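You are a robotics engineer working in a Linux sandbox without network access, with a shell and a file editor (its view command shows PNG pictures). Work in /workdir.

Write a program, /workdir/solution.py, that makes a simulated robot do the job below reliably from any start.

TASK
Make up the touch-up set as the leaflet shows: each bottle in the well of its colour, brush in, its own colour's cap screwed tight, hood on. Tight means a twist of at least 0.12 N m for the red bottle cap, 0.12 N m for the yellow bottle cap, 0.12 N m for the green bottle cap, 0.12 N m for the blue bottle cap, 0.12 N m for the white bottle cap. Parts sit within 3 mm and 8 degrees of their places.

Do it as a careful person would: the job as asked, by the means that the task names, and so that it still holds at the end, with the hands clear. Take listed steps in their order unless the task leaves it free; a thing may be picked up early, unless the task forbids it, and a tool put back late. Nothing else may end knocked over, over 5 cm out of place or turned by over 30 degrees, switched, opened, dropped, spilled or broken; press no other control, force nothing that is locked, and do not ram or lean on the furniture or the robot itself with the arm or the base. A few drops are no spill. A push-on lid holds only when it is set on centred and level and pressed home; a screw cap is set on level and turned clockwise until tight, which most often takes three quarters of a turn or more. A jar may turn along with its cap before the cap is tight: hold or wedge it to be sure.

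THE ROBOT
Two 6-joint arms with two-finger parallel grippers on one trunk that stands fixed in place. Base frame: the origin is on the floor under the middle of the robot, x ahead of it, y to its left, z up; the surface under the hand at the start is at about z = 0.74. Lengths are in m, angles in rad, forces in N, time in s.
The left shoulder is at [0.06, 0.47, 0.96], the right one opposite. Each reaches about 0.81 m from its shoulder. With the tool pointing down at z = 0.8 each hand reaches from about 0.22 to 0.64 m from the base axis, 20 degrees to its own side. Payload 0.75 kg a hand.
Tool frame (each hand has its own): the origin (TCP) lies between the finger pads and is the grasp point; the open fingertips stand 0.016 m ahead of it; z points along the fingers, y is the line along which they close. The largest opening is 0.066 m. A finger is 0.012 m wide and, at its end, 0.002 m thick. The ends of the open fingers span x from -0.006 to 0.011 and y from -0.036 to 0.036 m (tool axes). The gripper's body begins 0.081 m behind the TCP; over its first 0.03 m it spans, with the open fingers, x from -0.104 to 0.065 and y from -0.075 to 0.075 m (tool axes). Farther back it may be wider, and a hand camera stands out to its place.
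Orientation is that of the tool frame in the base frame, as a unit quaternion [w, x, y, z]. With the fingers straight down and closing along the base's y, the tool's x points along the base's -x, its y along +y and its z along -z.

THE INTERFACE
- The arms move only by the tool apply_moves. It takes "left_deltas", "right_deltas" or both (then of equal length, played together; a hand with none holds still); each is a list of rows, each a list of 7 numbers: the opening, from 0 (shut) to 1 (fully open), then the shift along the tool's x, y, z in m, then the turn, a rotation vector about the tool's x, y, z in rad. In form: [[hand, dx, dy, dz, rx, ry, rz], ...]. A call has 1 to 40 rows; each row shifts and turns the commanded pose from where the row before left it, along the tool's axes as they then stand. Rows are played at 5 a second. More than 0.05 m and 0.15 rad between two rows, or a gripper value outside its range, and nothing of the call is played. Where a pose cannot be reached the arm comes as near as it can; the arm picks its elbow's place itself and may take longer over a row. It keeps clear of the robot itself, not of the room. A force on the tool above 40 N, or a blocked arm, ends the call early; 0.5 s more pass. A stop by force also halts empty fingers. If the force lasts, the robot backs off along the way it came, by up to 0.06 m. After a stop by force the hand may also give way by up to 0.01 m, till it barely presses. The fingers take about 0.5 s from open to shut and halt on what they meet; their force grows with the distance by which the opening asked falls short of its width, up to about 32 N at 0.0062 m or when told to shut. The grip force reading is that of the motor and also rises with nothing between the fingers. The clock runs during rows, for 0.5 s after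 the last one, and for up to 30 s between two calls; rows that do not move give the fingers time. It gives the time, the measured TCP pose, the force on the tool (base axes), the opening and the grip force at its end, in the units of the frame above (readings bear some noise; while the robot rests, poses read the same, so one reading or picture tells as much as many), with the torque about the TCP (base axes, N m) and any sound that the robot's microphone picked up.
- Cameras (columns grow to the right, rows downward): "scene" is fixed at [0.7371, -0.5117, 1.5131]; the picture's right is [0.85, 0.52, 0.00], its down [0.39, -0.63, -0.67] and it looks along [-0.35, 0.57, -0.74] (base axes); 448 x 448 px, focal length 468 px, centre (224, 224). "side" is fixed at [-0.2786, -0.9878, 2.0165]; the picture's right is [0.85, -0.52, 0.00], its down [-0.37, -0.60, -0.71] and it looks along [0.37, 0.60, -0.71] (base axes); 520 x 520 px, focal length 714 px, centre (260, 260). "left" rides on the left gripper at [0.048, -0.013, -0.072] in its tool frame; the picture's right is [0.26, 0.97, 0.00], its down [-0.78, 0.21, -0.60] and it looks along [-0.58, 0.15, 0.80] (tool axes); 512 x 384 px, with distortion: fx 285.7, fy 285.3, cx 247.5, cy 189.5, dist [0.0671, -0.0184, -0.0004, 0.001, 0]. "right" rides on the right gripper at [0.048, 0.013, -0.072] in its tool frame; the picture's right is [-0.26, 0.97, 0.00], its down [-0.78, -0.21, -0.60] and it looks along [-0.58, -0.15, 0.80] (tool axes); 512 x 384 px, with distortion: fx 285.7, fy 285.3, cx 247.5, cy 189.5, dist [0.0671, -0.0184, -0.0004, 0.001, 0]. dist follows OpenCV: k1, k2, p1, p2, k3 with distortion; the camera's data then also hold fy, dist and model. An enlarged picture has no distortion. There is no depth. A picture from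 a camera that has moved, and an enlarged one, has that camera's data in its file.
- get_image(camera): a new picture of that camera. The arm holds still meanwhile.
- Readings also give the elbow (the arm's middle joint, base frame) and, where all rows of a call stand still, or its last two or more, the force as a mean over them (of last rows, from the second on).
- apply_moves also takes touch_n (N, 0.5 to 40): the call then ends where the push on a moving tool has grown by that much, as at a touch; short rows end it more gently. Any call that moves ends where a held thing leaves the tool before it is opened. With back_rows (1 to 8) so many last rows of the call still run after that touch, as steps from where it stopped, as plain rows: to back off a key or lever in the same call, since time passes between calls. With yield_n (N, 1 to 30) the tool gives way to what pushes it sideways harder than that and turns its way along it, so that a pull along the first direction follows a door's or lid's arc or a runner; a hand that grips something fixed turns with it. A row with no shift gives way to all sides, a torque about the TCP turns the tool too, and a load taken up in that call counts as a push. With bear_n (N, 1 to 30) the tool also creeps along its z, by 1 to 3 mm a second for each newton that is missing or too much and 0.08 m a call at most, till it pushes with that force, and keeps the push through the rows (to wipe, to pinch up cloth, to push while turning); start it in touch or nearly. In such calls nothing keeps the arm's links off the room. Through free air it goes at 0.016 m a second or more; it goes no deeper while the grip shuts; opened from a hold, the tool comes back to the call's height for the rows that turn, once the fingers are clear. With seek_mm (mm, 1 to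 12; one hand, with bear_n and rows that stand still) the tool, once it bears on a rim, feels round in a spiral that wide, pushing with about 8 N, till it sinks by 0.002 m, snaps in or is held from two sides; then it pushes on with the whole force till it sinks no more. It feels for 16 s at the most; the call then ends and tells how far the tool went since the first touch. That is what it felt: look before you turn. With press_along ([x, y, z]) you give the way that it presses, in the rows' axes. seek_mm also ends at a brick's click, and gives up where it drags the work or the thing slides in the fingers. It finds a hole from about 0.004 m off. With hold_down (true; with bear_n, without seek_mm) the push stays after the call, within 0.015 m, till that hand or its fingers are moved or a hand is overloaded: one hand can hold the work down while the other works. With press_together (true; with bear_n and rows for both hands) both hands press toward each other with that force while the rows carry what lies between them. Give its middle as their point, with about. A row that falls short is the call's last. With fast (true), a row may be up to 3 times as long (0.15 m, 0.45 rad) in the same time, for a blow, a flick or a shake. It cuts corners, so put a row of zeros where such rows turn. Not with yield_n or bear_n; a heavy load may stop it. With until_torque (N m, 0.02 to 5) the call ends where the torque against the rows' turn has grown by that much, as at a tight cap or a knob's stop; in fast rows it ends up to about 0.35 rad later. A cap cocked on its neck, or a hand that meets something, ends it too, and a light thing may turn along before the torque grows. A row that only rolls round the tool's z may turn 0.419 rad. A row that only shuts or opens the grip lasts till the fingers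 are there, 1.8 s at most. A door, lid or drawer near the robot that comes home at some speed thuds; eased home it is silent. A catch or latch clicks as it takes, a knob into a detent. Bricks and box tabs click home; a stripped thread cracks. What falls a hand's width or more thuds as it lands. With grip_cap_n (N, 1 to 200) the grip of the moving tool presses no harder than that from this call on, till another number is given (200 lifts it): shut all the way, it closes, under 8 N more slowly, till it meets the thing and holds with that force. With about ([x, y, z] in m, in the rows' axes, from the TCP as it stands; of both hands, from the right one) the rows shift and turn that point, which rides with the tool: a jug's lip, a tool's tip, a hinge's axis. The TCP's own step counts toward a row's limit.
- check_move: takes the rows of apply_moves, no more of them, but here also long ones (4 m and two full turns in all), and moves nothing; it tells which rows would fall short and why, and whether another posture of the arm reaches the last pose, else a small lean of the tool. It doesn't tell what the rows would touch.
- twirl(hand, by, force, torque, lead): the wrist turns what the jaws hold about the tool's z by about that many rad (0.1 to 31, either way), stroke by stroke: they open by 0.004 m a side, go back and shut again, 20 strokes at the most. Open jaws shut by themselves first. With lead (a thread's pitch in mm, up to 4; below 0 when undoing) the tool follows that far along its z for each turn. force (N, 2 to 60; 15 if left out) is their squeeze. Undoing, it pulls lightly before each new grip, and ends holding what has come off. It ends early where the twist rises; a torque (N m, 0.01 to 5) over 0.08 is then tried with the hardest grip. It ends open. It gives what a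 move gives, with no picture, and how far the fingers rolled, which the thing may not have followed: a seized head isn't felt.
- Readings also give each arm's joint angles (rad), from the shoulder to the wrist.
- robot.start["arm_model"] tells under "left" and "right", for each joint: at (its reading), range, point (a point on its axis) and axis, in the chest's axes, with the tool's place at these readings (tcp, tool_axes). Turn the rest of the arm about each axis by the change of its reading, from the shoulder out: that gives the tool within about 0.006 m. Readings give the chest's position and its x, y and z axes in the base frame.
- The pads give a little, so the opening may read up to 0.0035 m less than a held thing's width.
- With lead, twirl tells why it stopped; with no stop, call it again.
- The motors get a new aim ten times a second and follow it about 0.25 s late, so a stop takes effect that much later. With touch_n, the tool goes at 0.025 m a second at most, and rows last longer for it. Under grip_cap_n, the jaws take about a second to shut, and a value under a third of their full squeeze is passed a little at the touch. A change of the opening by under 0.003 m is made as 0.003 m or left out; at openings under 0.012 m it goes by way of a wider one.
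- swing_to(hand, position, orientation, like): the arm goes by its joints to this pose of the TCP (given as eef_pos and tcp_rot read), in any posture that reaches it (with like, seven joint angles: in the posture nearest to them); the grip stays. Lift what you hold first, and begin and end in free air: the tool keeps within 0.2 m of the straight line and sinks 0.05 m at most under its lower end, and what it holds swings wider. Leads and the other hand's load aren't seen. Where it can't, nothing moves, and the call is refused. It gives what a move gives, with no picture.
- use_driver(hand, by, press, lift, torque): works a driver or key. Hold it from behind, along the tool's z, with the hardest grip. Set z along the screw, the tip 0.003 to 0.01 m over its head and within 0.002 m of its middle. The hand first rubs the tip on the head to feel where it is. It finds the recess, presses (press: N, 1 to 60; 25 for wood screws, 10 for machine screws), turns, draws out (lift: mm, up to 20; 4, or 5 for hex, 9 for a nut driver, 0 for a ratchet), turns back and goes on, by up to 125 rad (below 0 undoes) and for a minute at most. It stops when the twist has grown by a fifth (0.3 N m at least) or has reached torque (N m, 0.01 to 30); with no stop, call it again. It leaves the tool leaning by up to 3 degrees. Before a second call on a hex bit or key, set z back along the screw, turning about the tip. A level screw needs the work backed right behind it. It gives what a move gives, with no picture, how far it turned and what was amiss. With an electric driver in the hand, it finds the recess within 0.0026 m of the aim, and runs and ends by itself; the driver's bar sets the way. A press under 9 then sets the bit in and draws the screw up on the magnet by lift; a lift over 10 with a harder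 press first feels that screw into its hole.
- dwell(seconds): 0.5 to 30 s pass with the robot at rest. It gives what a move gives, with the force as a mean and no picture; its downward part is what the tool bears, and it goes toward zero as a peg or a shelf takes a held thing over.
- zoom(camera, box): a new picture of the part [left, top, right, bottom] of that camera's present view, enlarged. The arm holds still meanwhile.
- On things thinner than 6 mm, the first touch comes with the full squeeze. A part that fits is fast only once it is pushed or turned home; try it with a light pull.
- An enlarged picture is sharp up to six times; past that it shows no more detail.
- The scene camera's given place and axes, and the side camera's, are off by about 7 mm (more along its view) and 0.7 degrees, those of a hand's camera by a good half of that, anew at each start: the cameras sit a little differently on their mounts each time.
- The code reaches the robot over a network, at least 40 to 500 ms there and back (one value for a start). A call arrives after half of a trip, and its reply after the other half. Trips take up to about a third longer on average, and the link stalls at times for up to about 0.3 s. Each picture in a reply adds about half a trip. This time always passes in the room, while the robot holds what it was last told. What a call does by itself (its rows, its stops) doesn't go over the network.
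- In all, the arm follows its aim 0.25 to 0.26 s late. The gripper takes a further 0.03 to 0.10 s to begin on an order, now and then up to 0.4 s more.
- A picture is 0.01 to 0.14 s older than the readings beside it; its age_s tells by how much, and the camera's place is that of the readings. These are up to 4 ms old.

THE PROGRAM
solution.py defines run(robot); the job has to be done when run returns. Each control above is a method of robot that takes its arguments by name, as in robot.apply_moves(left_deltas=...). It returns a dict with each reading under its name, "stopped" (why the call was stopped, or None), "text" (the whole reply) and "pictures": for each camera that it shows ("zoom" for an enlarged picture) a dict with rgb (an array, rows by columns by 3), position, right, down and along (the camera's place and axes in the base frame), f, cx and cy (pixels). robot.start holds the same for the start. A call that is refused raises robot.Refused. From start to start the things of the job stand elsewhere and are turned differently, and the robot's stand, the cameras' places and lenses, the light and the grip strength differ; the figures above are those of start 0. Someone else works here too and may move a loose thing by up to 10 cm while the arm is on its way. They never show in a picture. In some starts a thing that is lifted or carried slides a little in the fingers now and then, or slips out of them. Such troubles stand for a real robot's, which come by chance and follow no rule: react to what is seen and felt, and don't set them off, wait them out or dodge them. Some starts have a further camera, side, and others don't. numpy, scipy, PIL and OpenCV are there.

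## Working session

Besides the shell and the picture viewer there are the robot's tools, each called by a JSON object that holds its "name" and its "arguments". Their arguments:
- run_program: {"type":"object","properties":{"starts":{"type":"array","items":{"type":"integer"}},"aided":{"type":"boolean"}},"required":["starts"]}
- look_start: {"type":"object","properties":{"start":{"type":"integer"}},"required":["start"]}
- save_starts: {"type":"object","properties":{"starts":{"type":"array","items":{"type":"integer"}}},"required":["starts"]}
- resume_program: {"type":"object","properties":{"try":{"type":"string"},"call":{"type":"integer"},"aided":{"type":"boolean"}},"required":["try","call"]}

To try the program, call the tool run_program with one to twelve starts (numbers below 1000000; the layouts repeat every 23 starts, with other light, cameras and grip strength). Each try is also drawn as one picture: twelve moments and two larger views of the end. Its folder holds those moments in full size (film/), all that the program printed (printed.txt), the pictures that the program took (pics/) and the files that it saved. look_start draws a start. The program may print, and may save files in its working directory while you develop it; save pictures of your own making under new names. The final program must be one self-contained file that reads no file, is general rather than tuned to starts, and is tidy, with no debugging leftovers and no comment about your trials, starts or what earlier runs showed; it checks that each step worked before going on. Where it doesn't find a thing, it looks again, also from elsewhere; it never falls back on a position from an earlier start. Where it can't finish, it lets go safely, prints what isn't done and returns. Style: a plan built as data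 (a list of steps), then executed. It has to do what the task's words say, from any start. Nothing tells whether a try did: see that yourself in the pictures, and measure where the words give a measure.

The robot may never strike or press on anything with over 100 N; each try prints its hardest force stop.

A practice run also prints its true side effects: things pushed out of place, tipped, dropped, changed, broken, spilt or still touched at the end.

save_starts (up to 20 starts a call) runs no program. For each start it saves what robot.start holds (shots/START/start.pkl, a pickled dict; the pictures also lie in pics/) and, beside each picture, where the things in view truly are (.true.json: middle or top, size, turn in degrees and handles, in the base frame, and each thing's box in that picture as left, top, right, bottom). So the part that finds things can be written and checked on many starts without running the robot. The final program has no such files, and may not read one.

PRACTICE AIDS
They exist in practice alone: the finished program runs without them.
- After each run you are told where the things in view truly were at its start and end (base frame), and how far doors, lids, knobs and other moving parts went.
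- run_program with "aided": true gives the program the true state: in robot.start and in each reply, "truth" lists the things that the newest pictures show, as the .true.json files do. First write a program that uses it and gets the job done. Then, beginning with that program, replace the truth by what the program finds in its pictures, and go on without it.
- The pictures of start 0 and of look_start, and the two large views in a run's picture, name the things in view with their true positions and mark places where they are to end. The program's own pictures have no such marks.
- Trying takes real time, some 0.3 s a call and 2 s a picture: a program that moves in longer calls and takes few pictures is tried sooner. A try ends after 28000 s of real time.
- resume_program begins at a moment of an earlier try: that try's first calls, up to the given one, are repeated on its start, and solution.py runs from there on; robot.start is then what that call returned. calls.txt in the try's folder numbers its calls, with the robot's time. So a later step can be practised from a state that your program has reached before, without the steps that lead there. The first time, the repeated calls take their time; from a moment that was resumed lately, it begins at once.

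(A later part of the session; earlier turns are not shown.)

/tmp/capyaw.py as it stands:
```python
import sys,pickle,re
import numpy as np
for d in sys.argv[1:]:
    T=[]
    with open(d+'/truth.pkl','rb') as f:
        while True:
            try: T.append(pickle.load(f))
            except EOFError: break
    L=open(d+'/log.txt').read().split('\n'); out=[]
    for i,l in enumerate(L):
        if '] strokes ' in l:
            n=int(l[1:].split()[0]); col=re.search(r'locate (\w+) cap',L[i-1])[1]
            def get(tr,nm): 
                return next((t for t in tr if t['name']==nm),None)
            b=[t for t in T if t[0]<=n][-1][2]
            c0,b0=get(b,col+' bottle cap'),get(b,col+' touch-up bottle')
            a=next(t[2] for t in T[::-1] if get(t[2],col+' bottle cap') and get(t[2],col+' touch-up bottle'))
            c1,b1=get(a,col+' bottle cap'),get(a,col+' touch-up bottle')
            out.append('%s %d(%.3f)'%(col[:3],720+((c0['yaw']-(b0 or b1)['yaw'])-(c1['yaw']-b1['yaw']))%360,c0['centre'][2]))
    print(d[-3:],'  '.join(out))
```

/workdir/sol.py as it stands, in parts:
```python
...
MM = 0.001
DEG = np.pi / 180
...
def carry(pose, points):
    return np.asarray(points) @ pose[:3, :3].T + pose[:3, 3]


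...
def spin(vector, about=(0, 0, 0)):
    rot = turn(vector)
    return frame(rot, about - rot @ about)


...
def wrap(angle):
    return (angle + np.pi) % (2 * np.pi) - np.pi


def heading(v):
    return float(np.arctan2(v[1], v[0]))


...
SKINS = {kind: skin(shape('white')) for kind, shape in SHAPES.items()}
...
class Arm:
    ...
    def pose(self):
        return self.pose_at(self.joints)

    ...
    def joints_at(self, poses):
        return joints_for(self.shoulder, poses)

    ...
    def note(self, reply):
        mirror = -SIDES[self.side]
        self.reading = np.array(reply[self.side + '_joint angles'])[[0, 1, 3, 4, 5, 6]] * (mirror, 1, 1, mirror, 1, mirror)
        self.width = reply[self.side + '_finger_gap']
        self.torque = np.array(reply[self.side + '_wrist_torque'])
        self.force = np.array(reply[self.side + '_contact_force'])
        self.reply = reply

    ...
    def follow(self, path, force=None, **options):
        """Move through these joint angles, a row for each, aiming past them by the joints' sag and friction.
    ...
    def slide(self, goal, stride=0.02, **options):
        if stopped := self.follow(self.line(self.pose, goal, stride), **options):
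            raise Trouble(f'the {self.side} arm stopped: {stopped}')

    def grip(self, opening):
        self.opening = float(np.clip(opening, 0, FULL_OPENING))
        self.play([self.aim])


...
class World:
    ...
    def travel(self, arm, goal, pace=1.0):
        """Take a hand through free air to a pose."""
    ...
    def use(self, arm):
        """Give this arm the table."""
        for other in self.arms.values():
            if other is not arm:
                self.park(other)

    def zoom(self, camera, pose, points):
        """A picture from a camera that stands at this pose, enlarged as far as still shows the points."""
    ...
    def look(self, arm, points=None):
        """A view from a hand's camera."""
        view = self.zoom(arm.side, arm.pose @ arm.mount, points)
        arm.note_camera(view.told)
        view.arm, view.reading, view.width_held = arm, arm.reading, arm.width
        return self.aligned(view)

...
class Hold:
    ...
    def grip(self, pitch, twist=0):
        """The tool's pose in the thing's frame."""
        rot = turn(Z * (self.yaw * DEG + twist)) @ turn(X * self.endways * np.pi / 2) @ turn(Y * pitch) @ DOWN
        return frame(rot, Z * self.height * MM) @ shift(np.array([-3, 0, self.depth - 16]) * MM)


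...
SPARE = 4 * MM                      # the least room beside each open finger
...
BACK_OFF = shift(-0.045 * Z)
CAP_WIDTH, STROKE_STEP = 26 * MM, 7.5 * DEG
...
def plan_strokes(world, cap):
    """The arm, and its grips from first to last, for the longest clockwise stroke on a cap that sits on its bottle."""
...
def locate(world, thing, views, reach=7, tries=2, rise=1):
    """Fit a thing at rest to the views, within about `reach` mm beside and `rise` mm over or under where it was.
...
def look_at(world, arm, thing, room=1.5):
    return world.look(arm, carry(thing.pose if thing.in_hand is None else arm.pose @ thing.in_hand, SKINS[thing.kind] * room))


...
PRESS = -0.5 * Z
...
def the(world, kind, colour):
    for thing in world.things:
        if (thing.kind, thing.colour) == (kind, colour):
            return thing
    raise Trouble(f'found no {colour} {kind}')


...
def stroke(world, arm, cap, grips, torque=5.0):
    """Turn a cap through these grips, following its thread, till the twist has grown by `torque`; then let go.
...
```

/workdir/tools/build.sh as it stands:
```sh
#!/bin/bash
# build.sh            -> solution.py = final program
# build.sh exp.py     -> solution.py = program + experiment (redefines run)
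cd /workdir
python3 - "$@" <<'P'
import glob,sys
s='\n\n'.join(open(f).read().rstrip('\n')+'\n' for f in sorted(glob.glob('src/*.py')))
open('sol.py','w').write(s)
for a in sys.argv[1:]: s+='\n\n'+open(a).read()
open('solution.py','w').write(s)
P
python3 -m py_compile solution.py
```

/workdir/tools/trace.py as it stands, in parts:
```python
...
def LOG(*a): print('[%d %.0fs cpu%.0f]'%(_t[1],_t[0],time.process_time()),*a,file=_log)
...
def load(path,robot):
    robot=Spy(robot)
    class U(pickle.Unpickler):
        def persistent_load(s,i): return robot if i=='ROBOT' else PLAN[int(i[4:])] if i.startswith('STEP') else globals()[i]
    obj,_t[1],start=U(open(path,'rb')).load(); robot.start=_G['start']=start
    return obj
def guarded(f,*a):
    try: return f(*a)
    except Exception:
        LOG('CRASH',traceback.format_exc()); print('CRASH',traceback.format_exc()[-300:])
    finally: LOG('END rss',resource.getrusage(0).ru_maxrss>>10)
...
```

```bash
cd /workdir; cat > /tmp/e22.py <<'P'
CK,COL='/workdir/runs/033_start231/ck/0326.pkl','green'
def exp(robot):
    world,done=load(CK,robot)
    cap=the(world,'cap',COL)
    arm,grips=plan_strokes(world,cap); world.use(arm); arm.opening=CAP_WIDTH+2*SPARE
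    mid=len(grips)//2
    world.travel(arm,cap.pose@grips[mid]@BACK_OFF)
    locate(world,cap,[look_at(world,arm,cap)],3)
    arm.slide(cap.pose@grips[mid]); arm.grip(0)
    base=cap.pose@grips[mid]; h0=heading(arm.pose[:3,1])
    def tell(a):
        world.look(arm,carry(cap.pose,SKINS['cap']*2))
        tr={t['name']:t for t in _truth['last']}
        c,b=tr.get(COL+' bottle cap'),tr.get(COL+' touch-up bottle')
        LOG('want',a,'hand %.1f'%(wrap(h0-heading(arm.pose[:3,1]))/DEG),'Ttool %.3f'%(arm.torque@arm.pose[:3,2]),'T',arm.torque,'cap',c and c['yaw'],'bottle',b and b['yaw'],'w %.1f'%(arm.width/MM))
    tell(0)
    for a in [*range(3,25,3),*range(21,-40,-4),*range(-36,25,3)]:
        st=arm.follow(arm.joints_at([spin(Z*-a*DEG,cap.at)@base]*3),force=PRESS)
        tell(a)
    arm.grip(CAP_WIDTH+2*SPARE); tell(99)
def run(robot): _G['start']=None; guarded(exp,robot)
P
tools/build.sh tools/trace.py /tmp/e22.py
```

```text
(no output)
```

{"name": "resume_program", "arguments": {"try": "runs/033_start231", "call": 326, "aided": true}}

```text
start 231: the program ran to its end; ended at 972 s after 97 calls; force stops 0; side effects: none; picture: runs/034_start231/film.png
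truly, at the start (base frame, m): red touch-up bottle middle [0.309, 0.334, 0.78], turned 152.0 degrees; brush insert middle [0.412, 0.357, 0.76], turned 59.0 degrees; yellow touch-up bottle middle [0.396, 0.234, 0.78], turned 54.0 degrees; brush insert middle [0.289, 0.072, 0.755], turned -103.0 degrees; green touch-up bottle middle [0.584, 0.346, 0.78], turned 100.0 degrees; brush insert middle [0.442, -0.092, 0.76], turned 124.0 degrees; blue touch-up bottle middle [0.512, 0.39, 0.78], turned 36.0 degrees; brush insert middle [0.523, -0.089, 0.76], turned 122.0 degrees; white touch-up bottle middle [0.286, 0.233, 0.78], turned 8.0 degrees; brush insert middle [0.343, 0.197, 0.76], turned 151.0 degrees; clear hood middle [0.57, 0.08, 0.801], turned -90.0 degrees; red bottle cap middle [0.541, -0.267, 0.765], turned -20.0 degrees; yellow bottle cap middle [0.533, -0.187, 0.765], turned 146.0 degrees; green bottle cap middle [0.542, -0.129, 0.765], turned -13.0 degrees; blue bottle cap middle [0.305, -0.083, 0.765], turned -4.0 degrees; white bottle cap middle [0.32, 0.006, 0.765], turned 89.0 degrees
truly, at the end (base frame, m): red touch-up bottle middle [0.485, 0.181, 0.792], turned -90.0 degrees; brush insert middle [0.484, 0.032, 0.806], turned 92.0 degrees; yellow touch-up bottle middle [0.485, 0.131, 0.792], turned -90.0 degrees; brush insert middle [0.483, -0.018, 0.806], turned 152.0 degrees; green touch-up bottle middle [0.484, 0.081, 0.792], turned -92.0 degrees; brush insert middle [0.485, 0.132, 0.806], turned 41.0 degrees; blue touch-up bottle middle [0.484, 0.032, 0.792], turned -90.0 degrees; brush insert middle [0.484, 0.183, 0.806], turned 60.0 degrees; white touch-up bottle middle [0.484, -0.019, 0.792], turned -90.0 degrees; brush insert middle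 [0.484, 0.082, 0.806], turned 80.0 degrees; clear hood middle [0.569, 0.08, 0.801], turned -90.0 degrees; red bottle cap middle [0.541, -0.267, 0.765], turned -20.0 degrees; yellow bottle cap middle [0.533, -0.187, 0.765], turned 146.0 degrees; green bottle cap middle [0.484, 0.081, 0.824], turned -140.0 degrees; blue bottle cap middle [0.304, -0.083, 0.765], turned -3.0 degrees; white bottle cap middle [0.319, 0.006, 0.765], turned 89.0 degrees
```

```bash
cd /workdir; cut -c1-170 runs/034*/log.txt
```

```text
[328 860s cpu2] pic 1 locate green cap 0.80 96 0.65 [-0.6 -0.9 -0.2 -0.1 -0.  -0.2] | true-est [-3.6  1.8 -0. ] yaw -129 tilt 0
[331 864s cpu2] want 0 hand 0.1 Ttool -0.036 T [0.09 0.18 0.02] cap -128.0 bottle -91.0 w 24.3
[333 867s cpu2] want 3 hand 3.4 Ttool -0.125 T [-0.08 -0.17  0.15] cap -131.0 bottle -93.0 w 24.3
[335 869s cpu2] want 6 hand 6.6 Ttool -0.128 T [ 0.04 -0.1   0.16] cap -131.0 bottle -93.0 w 24.0
[337 872s cpu2] want 9 hand 9.3 Ttool -0.201 T [0.1  0.06 0.21] cap -131.0 bottle -93.0 w 24.0
[339 874s cpu2] want 12 hand 11.6 Ttool -0.324 T [0.15 0.12 0.33] cap -131.0 bottle -93.0 w 24.0
[341 876s cpu2] want 15 hand 14.2 Ttool -0.403 T [-0.01 -0.14  0.45] cap -131.0 bottle -93.0 w 24.0
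[343 879s cpu2] want 18 hand 17.5 Ttool -0.304 T [-0.01 -0.19  0.36] cap -131.0 bottle -93.0 w 24.3
[345 881s cpu2] want 21 hand 21.2 Ttool -0.246 T [ 0.09 -0.02  0.27] cap -131.0 bottle -93.0 w 24.3
[347 883s cpu2] want 24 hand 24.0 Ttool -0.233 T [ 0.01 -0.07  0.26] cap -131.0 bottle -93.0 w 24.3
[349 886s cpu2] want 21 hand 21.7 Ttool -0.022 T [ 0.04  0.15 -0.01] cap -128.0 bottle -91.0 w 24.3
[351 888s cpu2] want 17 hand 18.2 Ttool 0.114 T [-0.02  0.08 -0.14] cap -125.0 bottle -87.0 w 24.3
[353 890s cpu3] want 13 hand 14.5 Ttool 0.148 T [ 0.07  0.16 -0.18] cap -125.0 bottle -87.0 w 24.3
[355 893s cpu3] want 9 hand 10.4 Ttool 0.097 T [ 0.08  0.19 -0.13] cap -125.0 bottle -87.0 w 24.0
[357 895s cpu3] want 5 hand 5.9 Ttool 0.033 T [ 0.15  0.2  -0.05] cap -122.0 bottle -87.0 w 24.0
[359 897s cpu3] want 1 hand 1.7 Ttool -0.010 T [0.03 0.08 0.  ] cap -118.0 bottle -87.0 w 24.0
[361 900s cpu3] want -3 hand -2.3 Ttool 0.030 T [-0.17 -0.08 -0.05] cap -114.0 bottle -87.0 w 24.0
[363 902s cpu3] want -7 hand -6.0 Ttool 0.002 T [-0.12 -0.04 -0.02] cap -110.0 bottle -87.0 w 24.0
[365 904s cpu3] want -11 hand -10.4 Ttool 0.010 T [ 0.07  0.1  -0.01] cap -106.0 bottle -89.0 w 24.0
[367 906s cpu3] want -15 hand -14.3 Ttool 0.010 T [0.07 0.04 0.  ] cap -102.0 bottle -89.0 w 24.0
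[369 909s cpu3] want -19 hand -18.4 Ttool -0.021 T [-0.06 -0.02  0.01] cap -98.0 bottle -88.0 w 24.0
[371 911s cpu3] want -23 hand -22.2 Ttool 0.002 T [0.18 0.21 0.02] cap -94.0 bottle -88.0 w 24.0
[373 913s cpu3] want -27 hand -26.4 Ttool -0.004 T [-0.17 -0.11 -0.03] cap -90.0 bottle -88.0 w 24.0
[375 916s cpu3] want -31 hand -30.2 Ttool 0.013 T [-0.13 -0.1  -0.04] cap -86.0 bottle -88.0 w 24.0
[377 918s cpu3] want -35 hand -34.4 Ttool 0.012 T [-0.16 -0.1  -0.05] cap -82.0 bottle -87.0 w 24.0
[379 920s cpu3] want -39 hand -38.2 Ttool 0.006 T [-0.13 -0.04 -0.04] cap -78.0 bottle -87.0 w 24.0
[381 922s cpu3] want -36 hand -35.3 Ttool -0.052 T [-0.11 -0.11  0.03] cap -81.0 bottle -90.0 w 24.0
[383 925s cpu3] want -33 hand -32.3 Ttool -0.041 T [0.15 0.02 0.08] cap -84.0 bottle -92.0 w 24.0
[385 927s cpu3] want -30 hand -29.1 Ttool -0.022 T [0.17 0.08 0.06] cap -87.0 bottle -92.0 w 24.0
[387 930s cpu3] want -27 hand -26.1 Ttool -0.004 T [0.16 0.05 0.04] cap -91.0 bottle -92.0 w 24.0
[389 932s cpu3] want -24 hand -23.2 Ttool -0.016 T [ 0.08 -0.04  0.04] cap -93.0 bottle -92.0 w 24.0
[391 934s cpu3] want -21 hand -20.4 Ttool -0.005 T [0.14 0.08 0.03] cap -96.0 bottle -92.0 w 24.0
[393 936s cpu3] want -18 hand -17.2 Ttool 0.004 T [0.15 0.01 0.03] cap -99.0 bottle -92.0 w 24.0
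[395 939s cpu3] want -15 hand -14.2 Ttool -0.019 T [0.17 0.06 0.05] cap -102.0 bottle -93.0 w 24.0
[397 941s cpu3] want -12 hand -11.1 Ttool -0.011 T [-0.04 -0.12  0.02] cap -105.0 bottle -92.0 w 24.0
[399 944s cpu3] want -9 hand -8.3 Ttool -0.009 T [0.17 0.1  0.03] cap -108.0 bottle -92.0 w 24.0
[401 946s cpu3] want -6 hand -5.1 Ttool -0.043 T [0.1  0.03 0.06] cap -112.0 bottle -92.0 w 24.0
[403 948s cpu3] want -3 hand -2.4 Ttool 0.000 T [0.12 0.02 0.02] cap -114.0 bottle -92.0 w 24.0
[405 950s cpu4] want 0 hand 1.0 Ttool -0.009 T [0.12 0.06 0.02] cap -118.0 bottle -92.0 w 24.0
[407 953s cpu4] want 3 hand 4.1 Ttool -0.009 T [0.06 0.   0.02] cap -121.0 bottle -92.0 w 24.0
[409 955s cpu4] want 6 hand 7.0 Ttool -0.005 T [-0.05 -0.16  0.03] cap -124.0 bottle -93.0 w 24.0
[411 958s cpu4] want 9 hand 10.0 Ttool 0.017 T [ 0.13  0.1  -0.02] cap -127.0 bottle -93.0 w 24.0
[413 960s cpu4] want 12 hand 12.7 Ttool -0.040 T [-0.02 -0.14  0.07] cap -129.0 bottle -93.0 w 24.0
[415 962s cpu4] want 15 hand 15.9 Ttool -0.033 T [0.2  0.04 0.05] cap -133.0 bottle -93.0 w 24.0
[417 965s cpu4] want 18 hand 18.7 Ttool -0.093 T [0.19 0.16 0.08] cap -135.0 bottle -93.0 w 24.0
[419 967s cpu4] want 21 hand 21.4 Ttool -0.177 T [0.13 0.07 0.18] cap -138.0 bottle -93.0 w 24.0
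[421 969s cpu4] want 24 hand 24.2 Ttool -0.226 T [ 0.05 -0.08  0.26] cap -141.0 bottle -93.0 w 24.0
[423 971s cpu4] want 99 hand 25.2 Ttool -0.007 T [-0.02  0.02  0.  ] cap -140.0 bottle -92.0 w 33.9
[423 971s cpu4] END rss 98
```

```bash
cd /workdir
cat > /tmp/e23.py <<'P'
CK,COL='/workdir/runs/033_start231/ck/0326.pkl','green'
def exp(robot):
    world,done=load(CK,robot)
    cap=the(world,'cap',COL)
    arm,grips=plan_strokes(world,cap); world.use(arm); arm.opening=CAP_WIDTH+2*SPARE
    mid=len(grips)-5
    world.travel(arm,cap.pose@grips[mid]@BACK_OFF)
    locate(world,cap,[look_at(world,arm,cap)],3)
    arm.slide(cap.pose@grips[mid])
    base=cap.pose@grips[mid]; h0=heading(arm.pose[:3,1])
    def tell():
        world.zoom(arm.side,arm.pose@arm.mount,carry(cap.pose,SKINS['cap']*2))
        tr={t['name']:t for t in _truth['last']}
        c,b=tr.get(COL+' bottle cap'),tr.get(COL+' touch-up bottle')
        return 'hand %.1f T %.2f total %d (b %d)'%(wrap(h0-heading(arm.pose[:3,1]))/DEG,arm.torque@arm.pose[:3,2],737-(c['yaw']-b['yaw']),b['yaw'])
    def at(a): return arm.joints_at(spin(Z*-a*DEG,cap.at)@base)
    dice=np.random.default_rng(0)
    for k in range(45):
        arm.follow([at(0)]*2); arm.grip(0)
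        back=-45-dice.uniform(0,7.5)
        arm.follow([at(a) for a in np.linspace(0,back,8)[1:]],force=PRESS)
        tq=(0.14,0.14,0.08,0.2)[k%4]
        st=arm.follow([at(a) for a in np.arange(back+7.5,30,7.5)],force=PRESS,until_torque=tq)
        s1=tell()
        arm.grip(CAP_WIDTH+2*SPARE)
        LOG(k,tq,bool(st),'stop:',s1,'| open:',tell())
def run(robot): _G['start']=None; guarded(exp,robot)
P
tools/build.sh tools/trace.py /tmp/e23.py
```

```text
(no output)
```

{"name": "resume_program", "arguments": {"try": "runs/033_start231", "call": 326, "aided": true}}

```text
start 231: the program ran to its end; ended at 1412 s after 362 calls; force stops 0; side effects: none; picture: runs/035_start231/film.png
truly, at the start (base frame, m): red touch-up bottle middle [0.309, 0.334, 0.78], turned 152.0 degrees; brush insert middle [0.412, 0.357, 0.76], turned 59.0 degrees; yellow touch-up bottle middle [0.396, 0.234, 0.78], turned 54.0 degrees; brush insert middle [0.289, 0.072, 0.755], turned -103.0 degrees; green touch-up bottle middle [0.584, 0.346, 0.78], turned 100.0 degrees; brush insert middle [0.442, -0.092, 0.76], turned 124.0 degrees; blue touch-up bottle middle [0.512, 0.39, 0.78], turned 36.0 degrees; brush insert middle [0.523, -0.089, 0.76], turned 122.0 degrees; white touch-up bottle middle [0.286, 0.233, 0.78], turned 8.0 degrees; brush insert middle [0.343, 0.197, 0.76], turned 151.0 degrees; clear hood middle [0.57, 0.08, 0.801], turned -90.0 degrees; red bottle cap middle [0.541, -0.267, 0.765], turned -20.0 degrees; yellow bottle cap middle [0.533, -0.187, 0.765], turned 146.0 degrees; green bottle cap middle [0.542, -0.129, 0.765], turned -13.0 degrees; blue bottle cap middle [0.305, -0.083, 0.765], turned -4.0 degrees; white bottle cap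 middle [0.32, 0.006, 0.765], turned 89.0 degrees
truly, at the end (base frame, m): red touch-up bottle middle [0.485, 0.18, 0.792], turned -90.0 degrees; brush insert middle [0.484, 0.031, 0.806], turned 92.0 degrees; yellow touch-up bottle middle [0.485, 0.13, 0.792], turned -90.0 degrees; brush insert middle [0.483, -0.019, 0.806], turned 152.0 degrees; green touch-up bottle middle [0.485, 0.079, 0.792], turned -89.0 degrees; brush insert middle [0.486, 0.13, 0.806], turned 41.0 degrees; blue touch-up bottle middle [0.484, 0.03, 0.792], turned -90.0 degrees; brush insert middle [0.485, 0.181, 0.806], turned 60.0 degrees; white touch-up bottle middle [0.484, -0.02, 0.792], turned -90.0 degrees; clear hood middle [0.57, 0.08, 0.801], turned -90.0 degrees; red bottle cap middle [0.541, -0.267, 0.765], turned -20.0 degrees; yellow bottle cap middle [0.533, -0.187, 0.765], turned 146.0 degrees; green bottle cap middle [0.485, 0.079, 0.824], turned -136.0 degrees; blue bottle cap middle [0.305, -0.083, 0.765], turned -3.0 degrees; white bottle cap middle [0.32, 0.006, 0.765], turned 89.0 degrees; touch-up case middle [0.484, 0.08, 0.767], turned -90.0 degrees
```

```bash
cd /workdir; cut -c1-170 runs/035*/log.txt
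```

```text
[328 862s cpu1] pic 1 locate green cap 0.70 96 0.58 [-0.6 -0.5  0.  -0.1 -0.1  0. ] | true-est [-3.6  1.4 -0.3] yaw -129 tilt 0
[336 875s cpu1] 0 0.14 True stop: hand 12.7 T 0.14 total 784 (b -88) | open: hand 11.8 T 0.01 total 784 (b -88)
[344 887s cpu2] 1 0.14 True stop: hand 5.5 T 0.12 total 786 (b -88) | open: hand 4.5 T -0.02 total 786 (b -88)
[352 900s cpu2] 2 0.08 True stop: hand -1.5 T -0.00 total 781 (b -91) | open: hand -1.7 T -0.03 total 781 (b -91)
[360 913s cpu2] 3 0.2 True stop: hand 7.0 T 0.15 total 786 (b -89) | open: hand 6.3 T 0.00 total 786 (b -89)
[368 924s cpu2] 4 0.14 True stop: hand 1.2 T 0.05 total 785 (b -89) | open: hand 0.8 T 0.03 total 784 (b -89)
[376 937s cpu2] 5 0.14 True stop: hand 4.7 T 0.16 total 786 (b -88) | open: hand 3.7 T -0.01 total 786 (b -88)
[384 949s cpu2] 6 0.08 True stop: hand -2.6 T 0.01 total 781 (b -91) | open: hand -2.8 T -0.02 total 780 (b -91)
[392 961s cpu2] 7 0.2 True stop: hand 8.5 T 0.16 total 787 (b -88) | open: hand 7.8 T -0.03 total 787 (b -88)
[400 973s cpu2] 8 0.14 True stop: hand 3.1 T 0.02 total 786 (b -88) | open: hand 3.0 T -0.03 total 786 (b -88)
[408 985s cpu2] 9 0.14 True stop: hand 2.3 T 0.07 total 786 (b -88) | open: hand 1.8 T 0.01 total 785 (b -88)
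[416 998s cpu2] 10 0.08 True stop: hand -0.3 T 0.03 total 783 (b -90) | open: hand -0.6 T -0.04 total 783 (b -90)
[424 1010s cpu3] 11 0.2 True stop: hand 6.0 T 0.12 total 786 (b -89) | open: hand 5.3 T -0.00 total 786 (b -89)
[432 1023s cpu3] 12 0.14 True stop: hand 2.8 T 0.09 total 785 (b -90) | open: hand 2.3 T -0.02 total 785 (b -90)
[440 1035s cpu3] 13 0.14 True stop: hand 2.5 T 0.08 total 785 (b -89) | open: hand 1.7 T 0.04 total 785 (b -89)
[448 1046s cpu3] 14 0.08 True stop: hand -0.4 T 0.04 total 784 (b -89) | open: hand -0.9 T -0.01 total 783 (b -89)
[456 1059s cpu3] 15 0.2 True stop: hand 8.7 T 0.08 total 787 (b -89) | open: hand 8.3 T -0.02 total 787 (b -89)
[464 1071s cpu3] 16 0.14 True stop: hand 1.6 T 0.13 total 785 (b -89) | open: hand 1.3 T -0.05 total 785 (b -89)
[472 1083s cpu3] 17 0.14 True stop: hand 2.8 T 0.10 total 785 (b -88) | open: hand 2.4 T -0.06 total 785 (b -88)
[480 1096s cpu3] 18 0.08 True stop: hand -4.3 T 0.02 total 780 (b -89) | open: hand -4.3 T -0.03 total 779 (b -90)
[488 1108s cpu4] 19 0.2 True stop: hand 10.1 T 0.11 total 788 (b -87) | open: hand 9.2 T -0.01 total 788 (b -87)
[496 1120s cpu4] 20 0.14 True stop: hand 1.6 T 0.06 total 785 (b -89) | open: hand 1.2 T -0.00 total 785 (b -89)
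[504 1132s cpu4] 21 0.14 True stop: hand 3.8 T 0.14 total 786 (b -88) | open: hand 3.0 T -0.01 total 786 (b -88)
[512 1144s cpu4] 22 0.08 True stop: hand 0.7 T 0.05 total 784 (b -90) | open: hand 0.6 T -0.02 total 784 (b -90)
[520 1156s cpu4] 23 0.2 True stop: hand 6.7 T 0.09 total 786 (b -89) | open: hand 6.1 T -0.01 total 786 (b -89)
[528 1169s cpu4] 24 0.14 True stop: hand 2.1 T 0.08 total 785 (b -89) | open: hand 1.7 T -0.06 total 785 (b -89)
[536 1180s cpu4] 25 0.14 True stop: hand 3.5 T 0.11 total 786 (b -89) | open: hand 3.0 T -0.02 total 785 (b -89)
[544 1193s cpu4] 26 0.08 True stop: hand 1.3 T 0.08 total 785 (b -89) | open: hand 1.0 T -0.03 total 784 (b -90)
[552 1204s cpu4] 27 0.2 True stop: hand 5.2 T 0.21 total 786 (b -88) | open: hand 4.0 T -0.00 total 786 (b -88)
[560 1216s cpu5] 28 0.14 True stop: hand 2.2 T 0.09 total 785 (b -88) | open: hand 1.4 T -0.01 total 785 (b -88)
[568 1228s cpu5] 29 0.14 True stop: hand 3.7 T 0.05 total 786 (b -88) | open: hand 3.3 T -0.01 total 786 (b -88)
[576 1241s cpu5] 30 0.08 True stop: hand 0.9 T -0.04 total 783 (b -91) | open: hand 0.7 T -0.01 total 783 (b -91)
[584 1253s cpu5] 31 0.2 True stop: hand 5.3 T 0.11 total 786 (b -89) | open: hand 4.9 T -0.01 total 786 (b -89)
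[592 1265s cpu5] 32 0.14 True stop: hand 2.7 T 0.15 total 787 (b -87) | open: hand 2.1 T -0.01 total 785 (b -88)
[600 1279s cpu5] 33 0.14 True stop: hand 0.5 T -0.03 total 783 (b -91) | open: hand 0.3 T -0.01 total 783 (b -91)
[608 1290s cpu5] 34 0.08 True stop: hand -0.2 T -0.05 total 783 (b -90) | open: hand -0.3 T -0.00 total 783 (b -90)
[616 1302s cpu5] 35 0.2 True stop: hand 7.3 T 0.12 total 786 (b -89) | open: hand 6.5 T -0.03 total 786 (b -89)
[624 1314s cpu5] 36 0.14 True stop: hand 2.6 T 0.13 total 785 (b -88) | open: hand 1.5 T 0.01 total 785 (b -88)
[632 1327s cpu6] 37 0.14 True stop: hand 4.4 T 0.11 total 785 (b -90) | open: hand 4.1 T 0.01 total 784 (b -90)
[640 1339s cpu6] 38 0.08 True stop: hand -0.5 T -0.01 total 782 (b -91) | open: hand -0.8 T -0.03 total 783 (b -90)
[648 1351s cpu6] 39 0.2 True stop: hand 7.3 T 0.13 total 787 (b -90) | open: hand 6.4 T 0.06 total 787 (b -90)
[656 1363s cpu6] 40 0.14 True stop: hand -2.4 T 0.17 total 783 (b -88) | open: hand -2.9 T -0.01 total 783 (b -88)
[664 1375s cpu6] 41 0.14 True stop: hand 6.3 T 0.10 total 786 (b -89) | open: hand 5.6 T -0.03 total 786 (b -89)
[672 1387s cpu6] 42 0.08 True stop: hand -1.2 T 0.09 total 784 (b -89) | open: hand -1.4 T 0.00 total 784 (b -89)
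[680 1399s cpu6] 43 0.2 True stop: hand 8.2 T 0.04 total 787 (b -90) | open: hand 8.1 T -0.01 total 787 (b -90)
[688 1411s cpu6] 44 0.14 True stop: hand 0.5 T 0.09 total 784 (b -89) | open: hand -0.3 T 0.01 total 784 (b -89)
[688 1411s cpu6] END rss 98
```

```bash
cd /workdir; cat > /tmp/e24.py <<'P'
CK,COL='/workdir/runs/033_start231/ck/0326.pkl','green'
def exp(robot):
    now=robot.start
    world,done=load(CK,robot); _t[1]=318
    cap=the(world,'cap',COL)
    arm,grips=plan_strokes(world,cap)
    arm.note(now); arm.aim,arm.aim_known,arm.opening=arm.reading,False,0
    def tell(w):
        world.zoom(arm.side,arm.pose@arm.mount,carry(cap.pose,SKINS['cap']*2))
        tr={t['name']:t for t in _truth['last']}
        c,b=tr.get(COL+' bottle cap'),tr.get(COL+' touch-up bottle')
        LOG(w,'hand %.1f T %.2f total %d (b %d)'%(heading(arm.pose[:3,1])/DEG,arm.torque@arm.pose[:3,2],737-(c['yaw']-b['yaw']),b['yaw']),c['centre'],c['tilt'],b['centre'],b['tilt'])
    tell('stop')
    arm.grip(CAP_WIDTH+2*SPARE); tell('open')
    arm.follow(arm.joints_at(cap.pose@grips[:20][::-1])); tell('back')
    stroke(world,arm,cap,grips[:7],0.2); tell('proved')
    arm.follow(arm.joints_at(cap.pose@grips[:1])); 
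    stroke(world,arm,cap,grips[:7],0.3); tell('proved .3')
def run(robot): _G['start']=None; guarded(exp,robot)
P
tools/build.sh tools/trace.py /tmp/e24.py
```

```text
(no output)
```

{"name": "resume_program", "arguments": {"try": "runs/033_start231", "call": 318, "aided": true}}

```text
start 231: the program ran to its end; ended at 864 s after 16 calls; force stops 0; side effects: none; picture: runs/036_start231/film.png
truly, at the start (base frame, m): red touch-up bottle middle [0.309, 0.334, 0.78], turned 152.0 degrees; brush insert middle [0.412, 0.357, 0.76], turned 59.0 degrees; yellow touch-up bottle middle [0.396, 0.234, 0.78], turned 54.0 degrees; brush insert middle [0.289, 0.072, 0.755], turned -103.0 degrees; green touch-up bottle middle [0.584, 0.346, 0.78], turned 100.0 degrees; brush insert middle [0.442, -0.092, 0.76], turned 124.0 degrees; blue touch-up bottle middle [0.512, 0.39, 0.78], turned 36.0 degrees; brush insert middle [0.523, -0.089, 0.76], turned 122.0 degrees; white touch-up bottle middle [0.286, 0.233, 0.78], turned 8.0 degrees; brush insert middle [0.343, 0.197, 0.76], turned 151.0 degrees; clear hood middle [0.57, 0.08, 0.801], turned -90.0 degrees; red bottle cap middle [0.541, -0.267, 0.765], turned -20.0 degrees; yellow bottle cap middle [0.533, -0.187, 0.765], turned 146.0 degrees; green bottle cap middle [0.542, -0.129, 0.765], turned -13.0 degrees; blue bottle cap middle [0.305, -0.083, 0.765], turned -4.0 degrees; white bottle cap middle [0.32, 0.006, 0.765], turned 89.0 degrees
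truly, at the end (base frame, m): red touch-up bottle middle [0.485, 0.181, 0.792], turned -90.0 degrees; brush insert middle [0.484, 0.032, 0.806], turned 92.0 degrees; yellow touch-up bottle middle [0.485, 0.131, 0.792], turned -90.0 degrees; brush insert middle [0.483, -0.018, 0.806], turned 152.0 degrees; green touch-up bottle middle [0.484, 0.081, 0.792], turned -89.0 degrees; brush insert middle [0.485, 0.132, 0.806], turned 41.0 degrees; blue touch-up bottle middle [0.484, 0.031, 0.792], turned -90.0 degrees; brush insert middle [0.485, 0.183, 0.806], turned 60.0 degrees; white touch-up bottle middle [0.484, -0.019, 0.792], turned -90.0 degrees; brush insert middle [0.484, 0.081, 0.806], turned 84.0 degrees; clear hood middle [0.569, 0.08, 0.801], turned -90.0 degrees; red bottle cap middle [0.541, -0.267, 0.765], turned -20.0 degrees; yellow bottle cap middle [0.533, -0.187, 0.765], turned 146.0 degrees; green bottle cap middle [0.484, 0.081, 0.824], turned -126.0 degrees; blue bottle cap middle [0.304, -0.083, 0.765], turned -3.0 degrees; white bottle cap middle [0.319, 0.006, 0.765], turned 89.0 degrees
```

```bash
cd /workdir && cat runs/036_start231/log.txt | tail -60 && cat /tmp/e24.py
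```

```text
[319 841s cpu2] stop hand -27.3 T 0.01 total 775 (b -91) [0.485, 0.08, 0.824] 0 [0.485, 0.08, 0.792] 0
[321 844s cpu2] open hand -27.0 T -0.00 total 775 (b -91) [0.485, 0.08, 0.824] 0 [0.485, 0.08, 0.792] 0
[324 851s cpu2] back hand 127.5 T 0.01 total 775 (b -91) [0.485, 0.08, 0.824] 0 [0.485, 0.08, 0.792] 0
[326 854s cpu2] stroke 3 of 45.0 stopped in row 3 (left hand): the torque w 24.0 T [-0.11 -0.04 -0.04] F [-8.2  9.8 -0.5] h 0.2
[328 856s cpu2] proved hand 125.0 T -0.00 total 774 (b -90) [0.484, 0.081, 0.824] 0 [0.484, 0.081, 0.792] 0
[332 862s cpu2] stroke 6 of 45.0 stopped in row 4 (left hand): the torque w 24.3 T [-0.12  0.01 -0.15] F [-8.1  9.1  0. ] h 0.2
[334 863s cpu2] proved .3 hand 122.0 T 0.04 total 774 (b -89) [0.484, 0.081, 0.824] 0 [0.484, 0.081, 0.792] 0
[334 863s cpu2] END rss 94
CK,COL='/workdir/runs/033_start231/ck/0326.pkl','green'
def exp(robot):
    now=robot.start
    world,done=load(CK,robot); _t[1]=318
    cap=the(world,'cap',COL)
    arm,grips=plan_strokes(world,cap)
    arm.note(now); arm.aim,arm.aim_known,arm.opening=arm.reading,False,0
    def tell(w):
        world.zoom(arm.side,arm.pose@arm.mount,carry(cap.pose,SKINS['cap']*2))
        tr={t['name']:t for t in _truth['last']}
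        c,b=tr.get(COL+' bottle cap'),tr.get(COL+' touch-up bottle')
        LOG(w,'hand %.1f T %.2f total %d (b %d)'%(heading(arm.pose[:3,1])/DEG,arm.torque@arm.pose[:3,2],737-(c['yaw']-b['yaw']),b['yaw']),c['centre'],c['tilt'],b['centre'],b['tilt'])
    tell('stop')
    arm.grip(CAP_WIDTH+2*SPARE); tell('open')
    arm.follow(arm.joints_at(cap.pose@grips[:20][::-1])); tell('back')
    stroke(world,arm,cap,grips[:7],0.2); tell('proved')
    arm.follow(arm.joints_at(cap.pose@grips[:1])); 
    stroke(world,arm,cap,grips[:7],0.3); tell('proved .3')
def run(robot): _G['start']=None; guarded(exp,robot)
```

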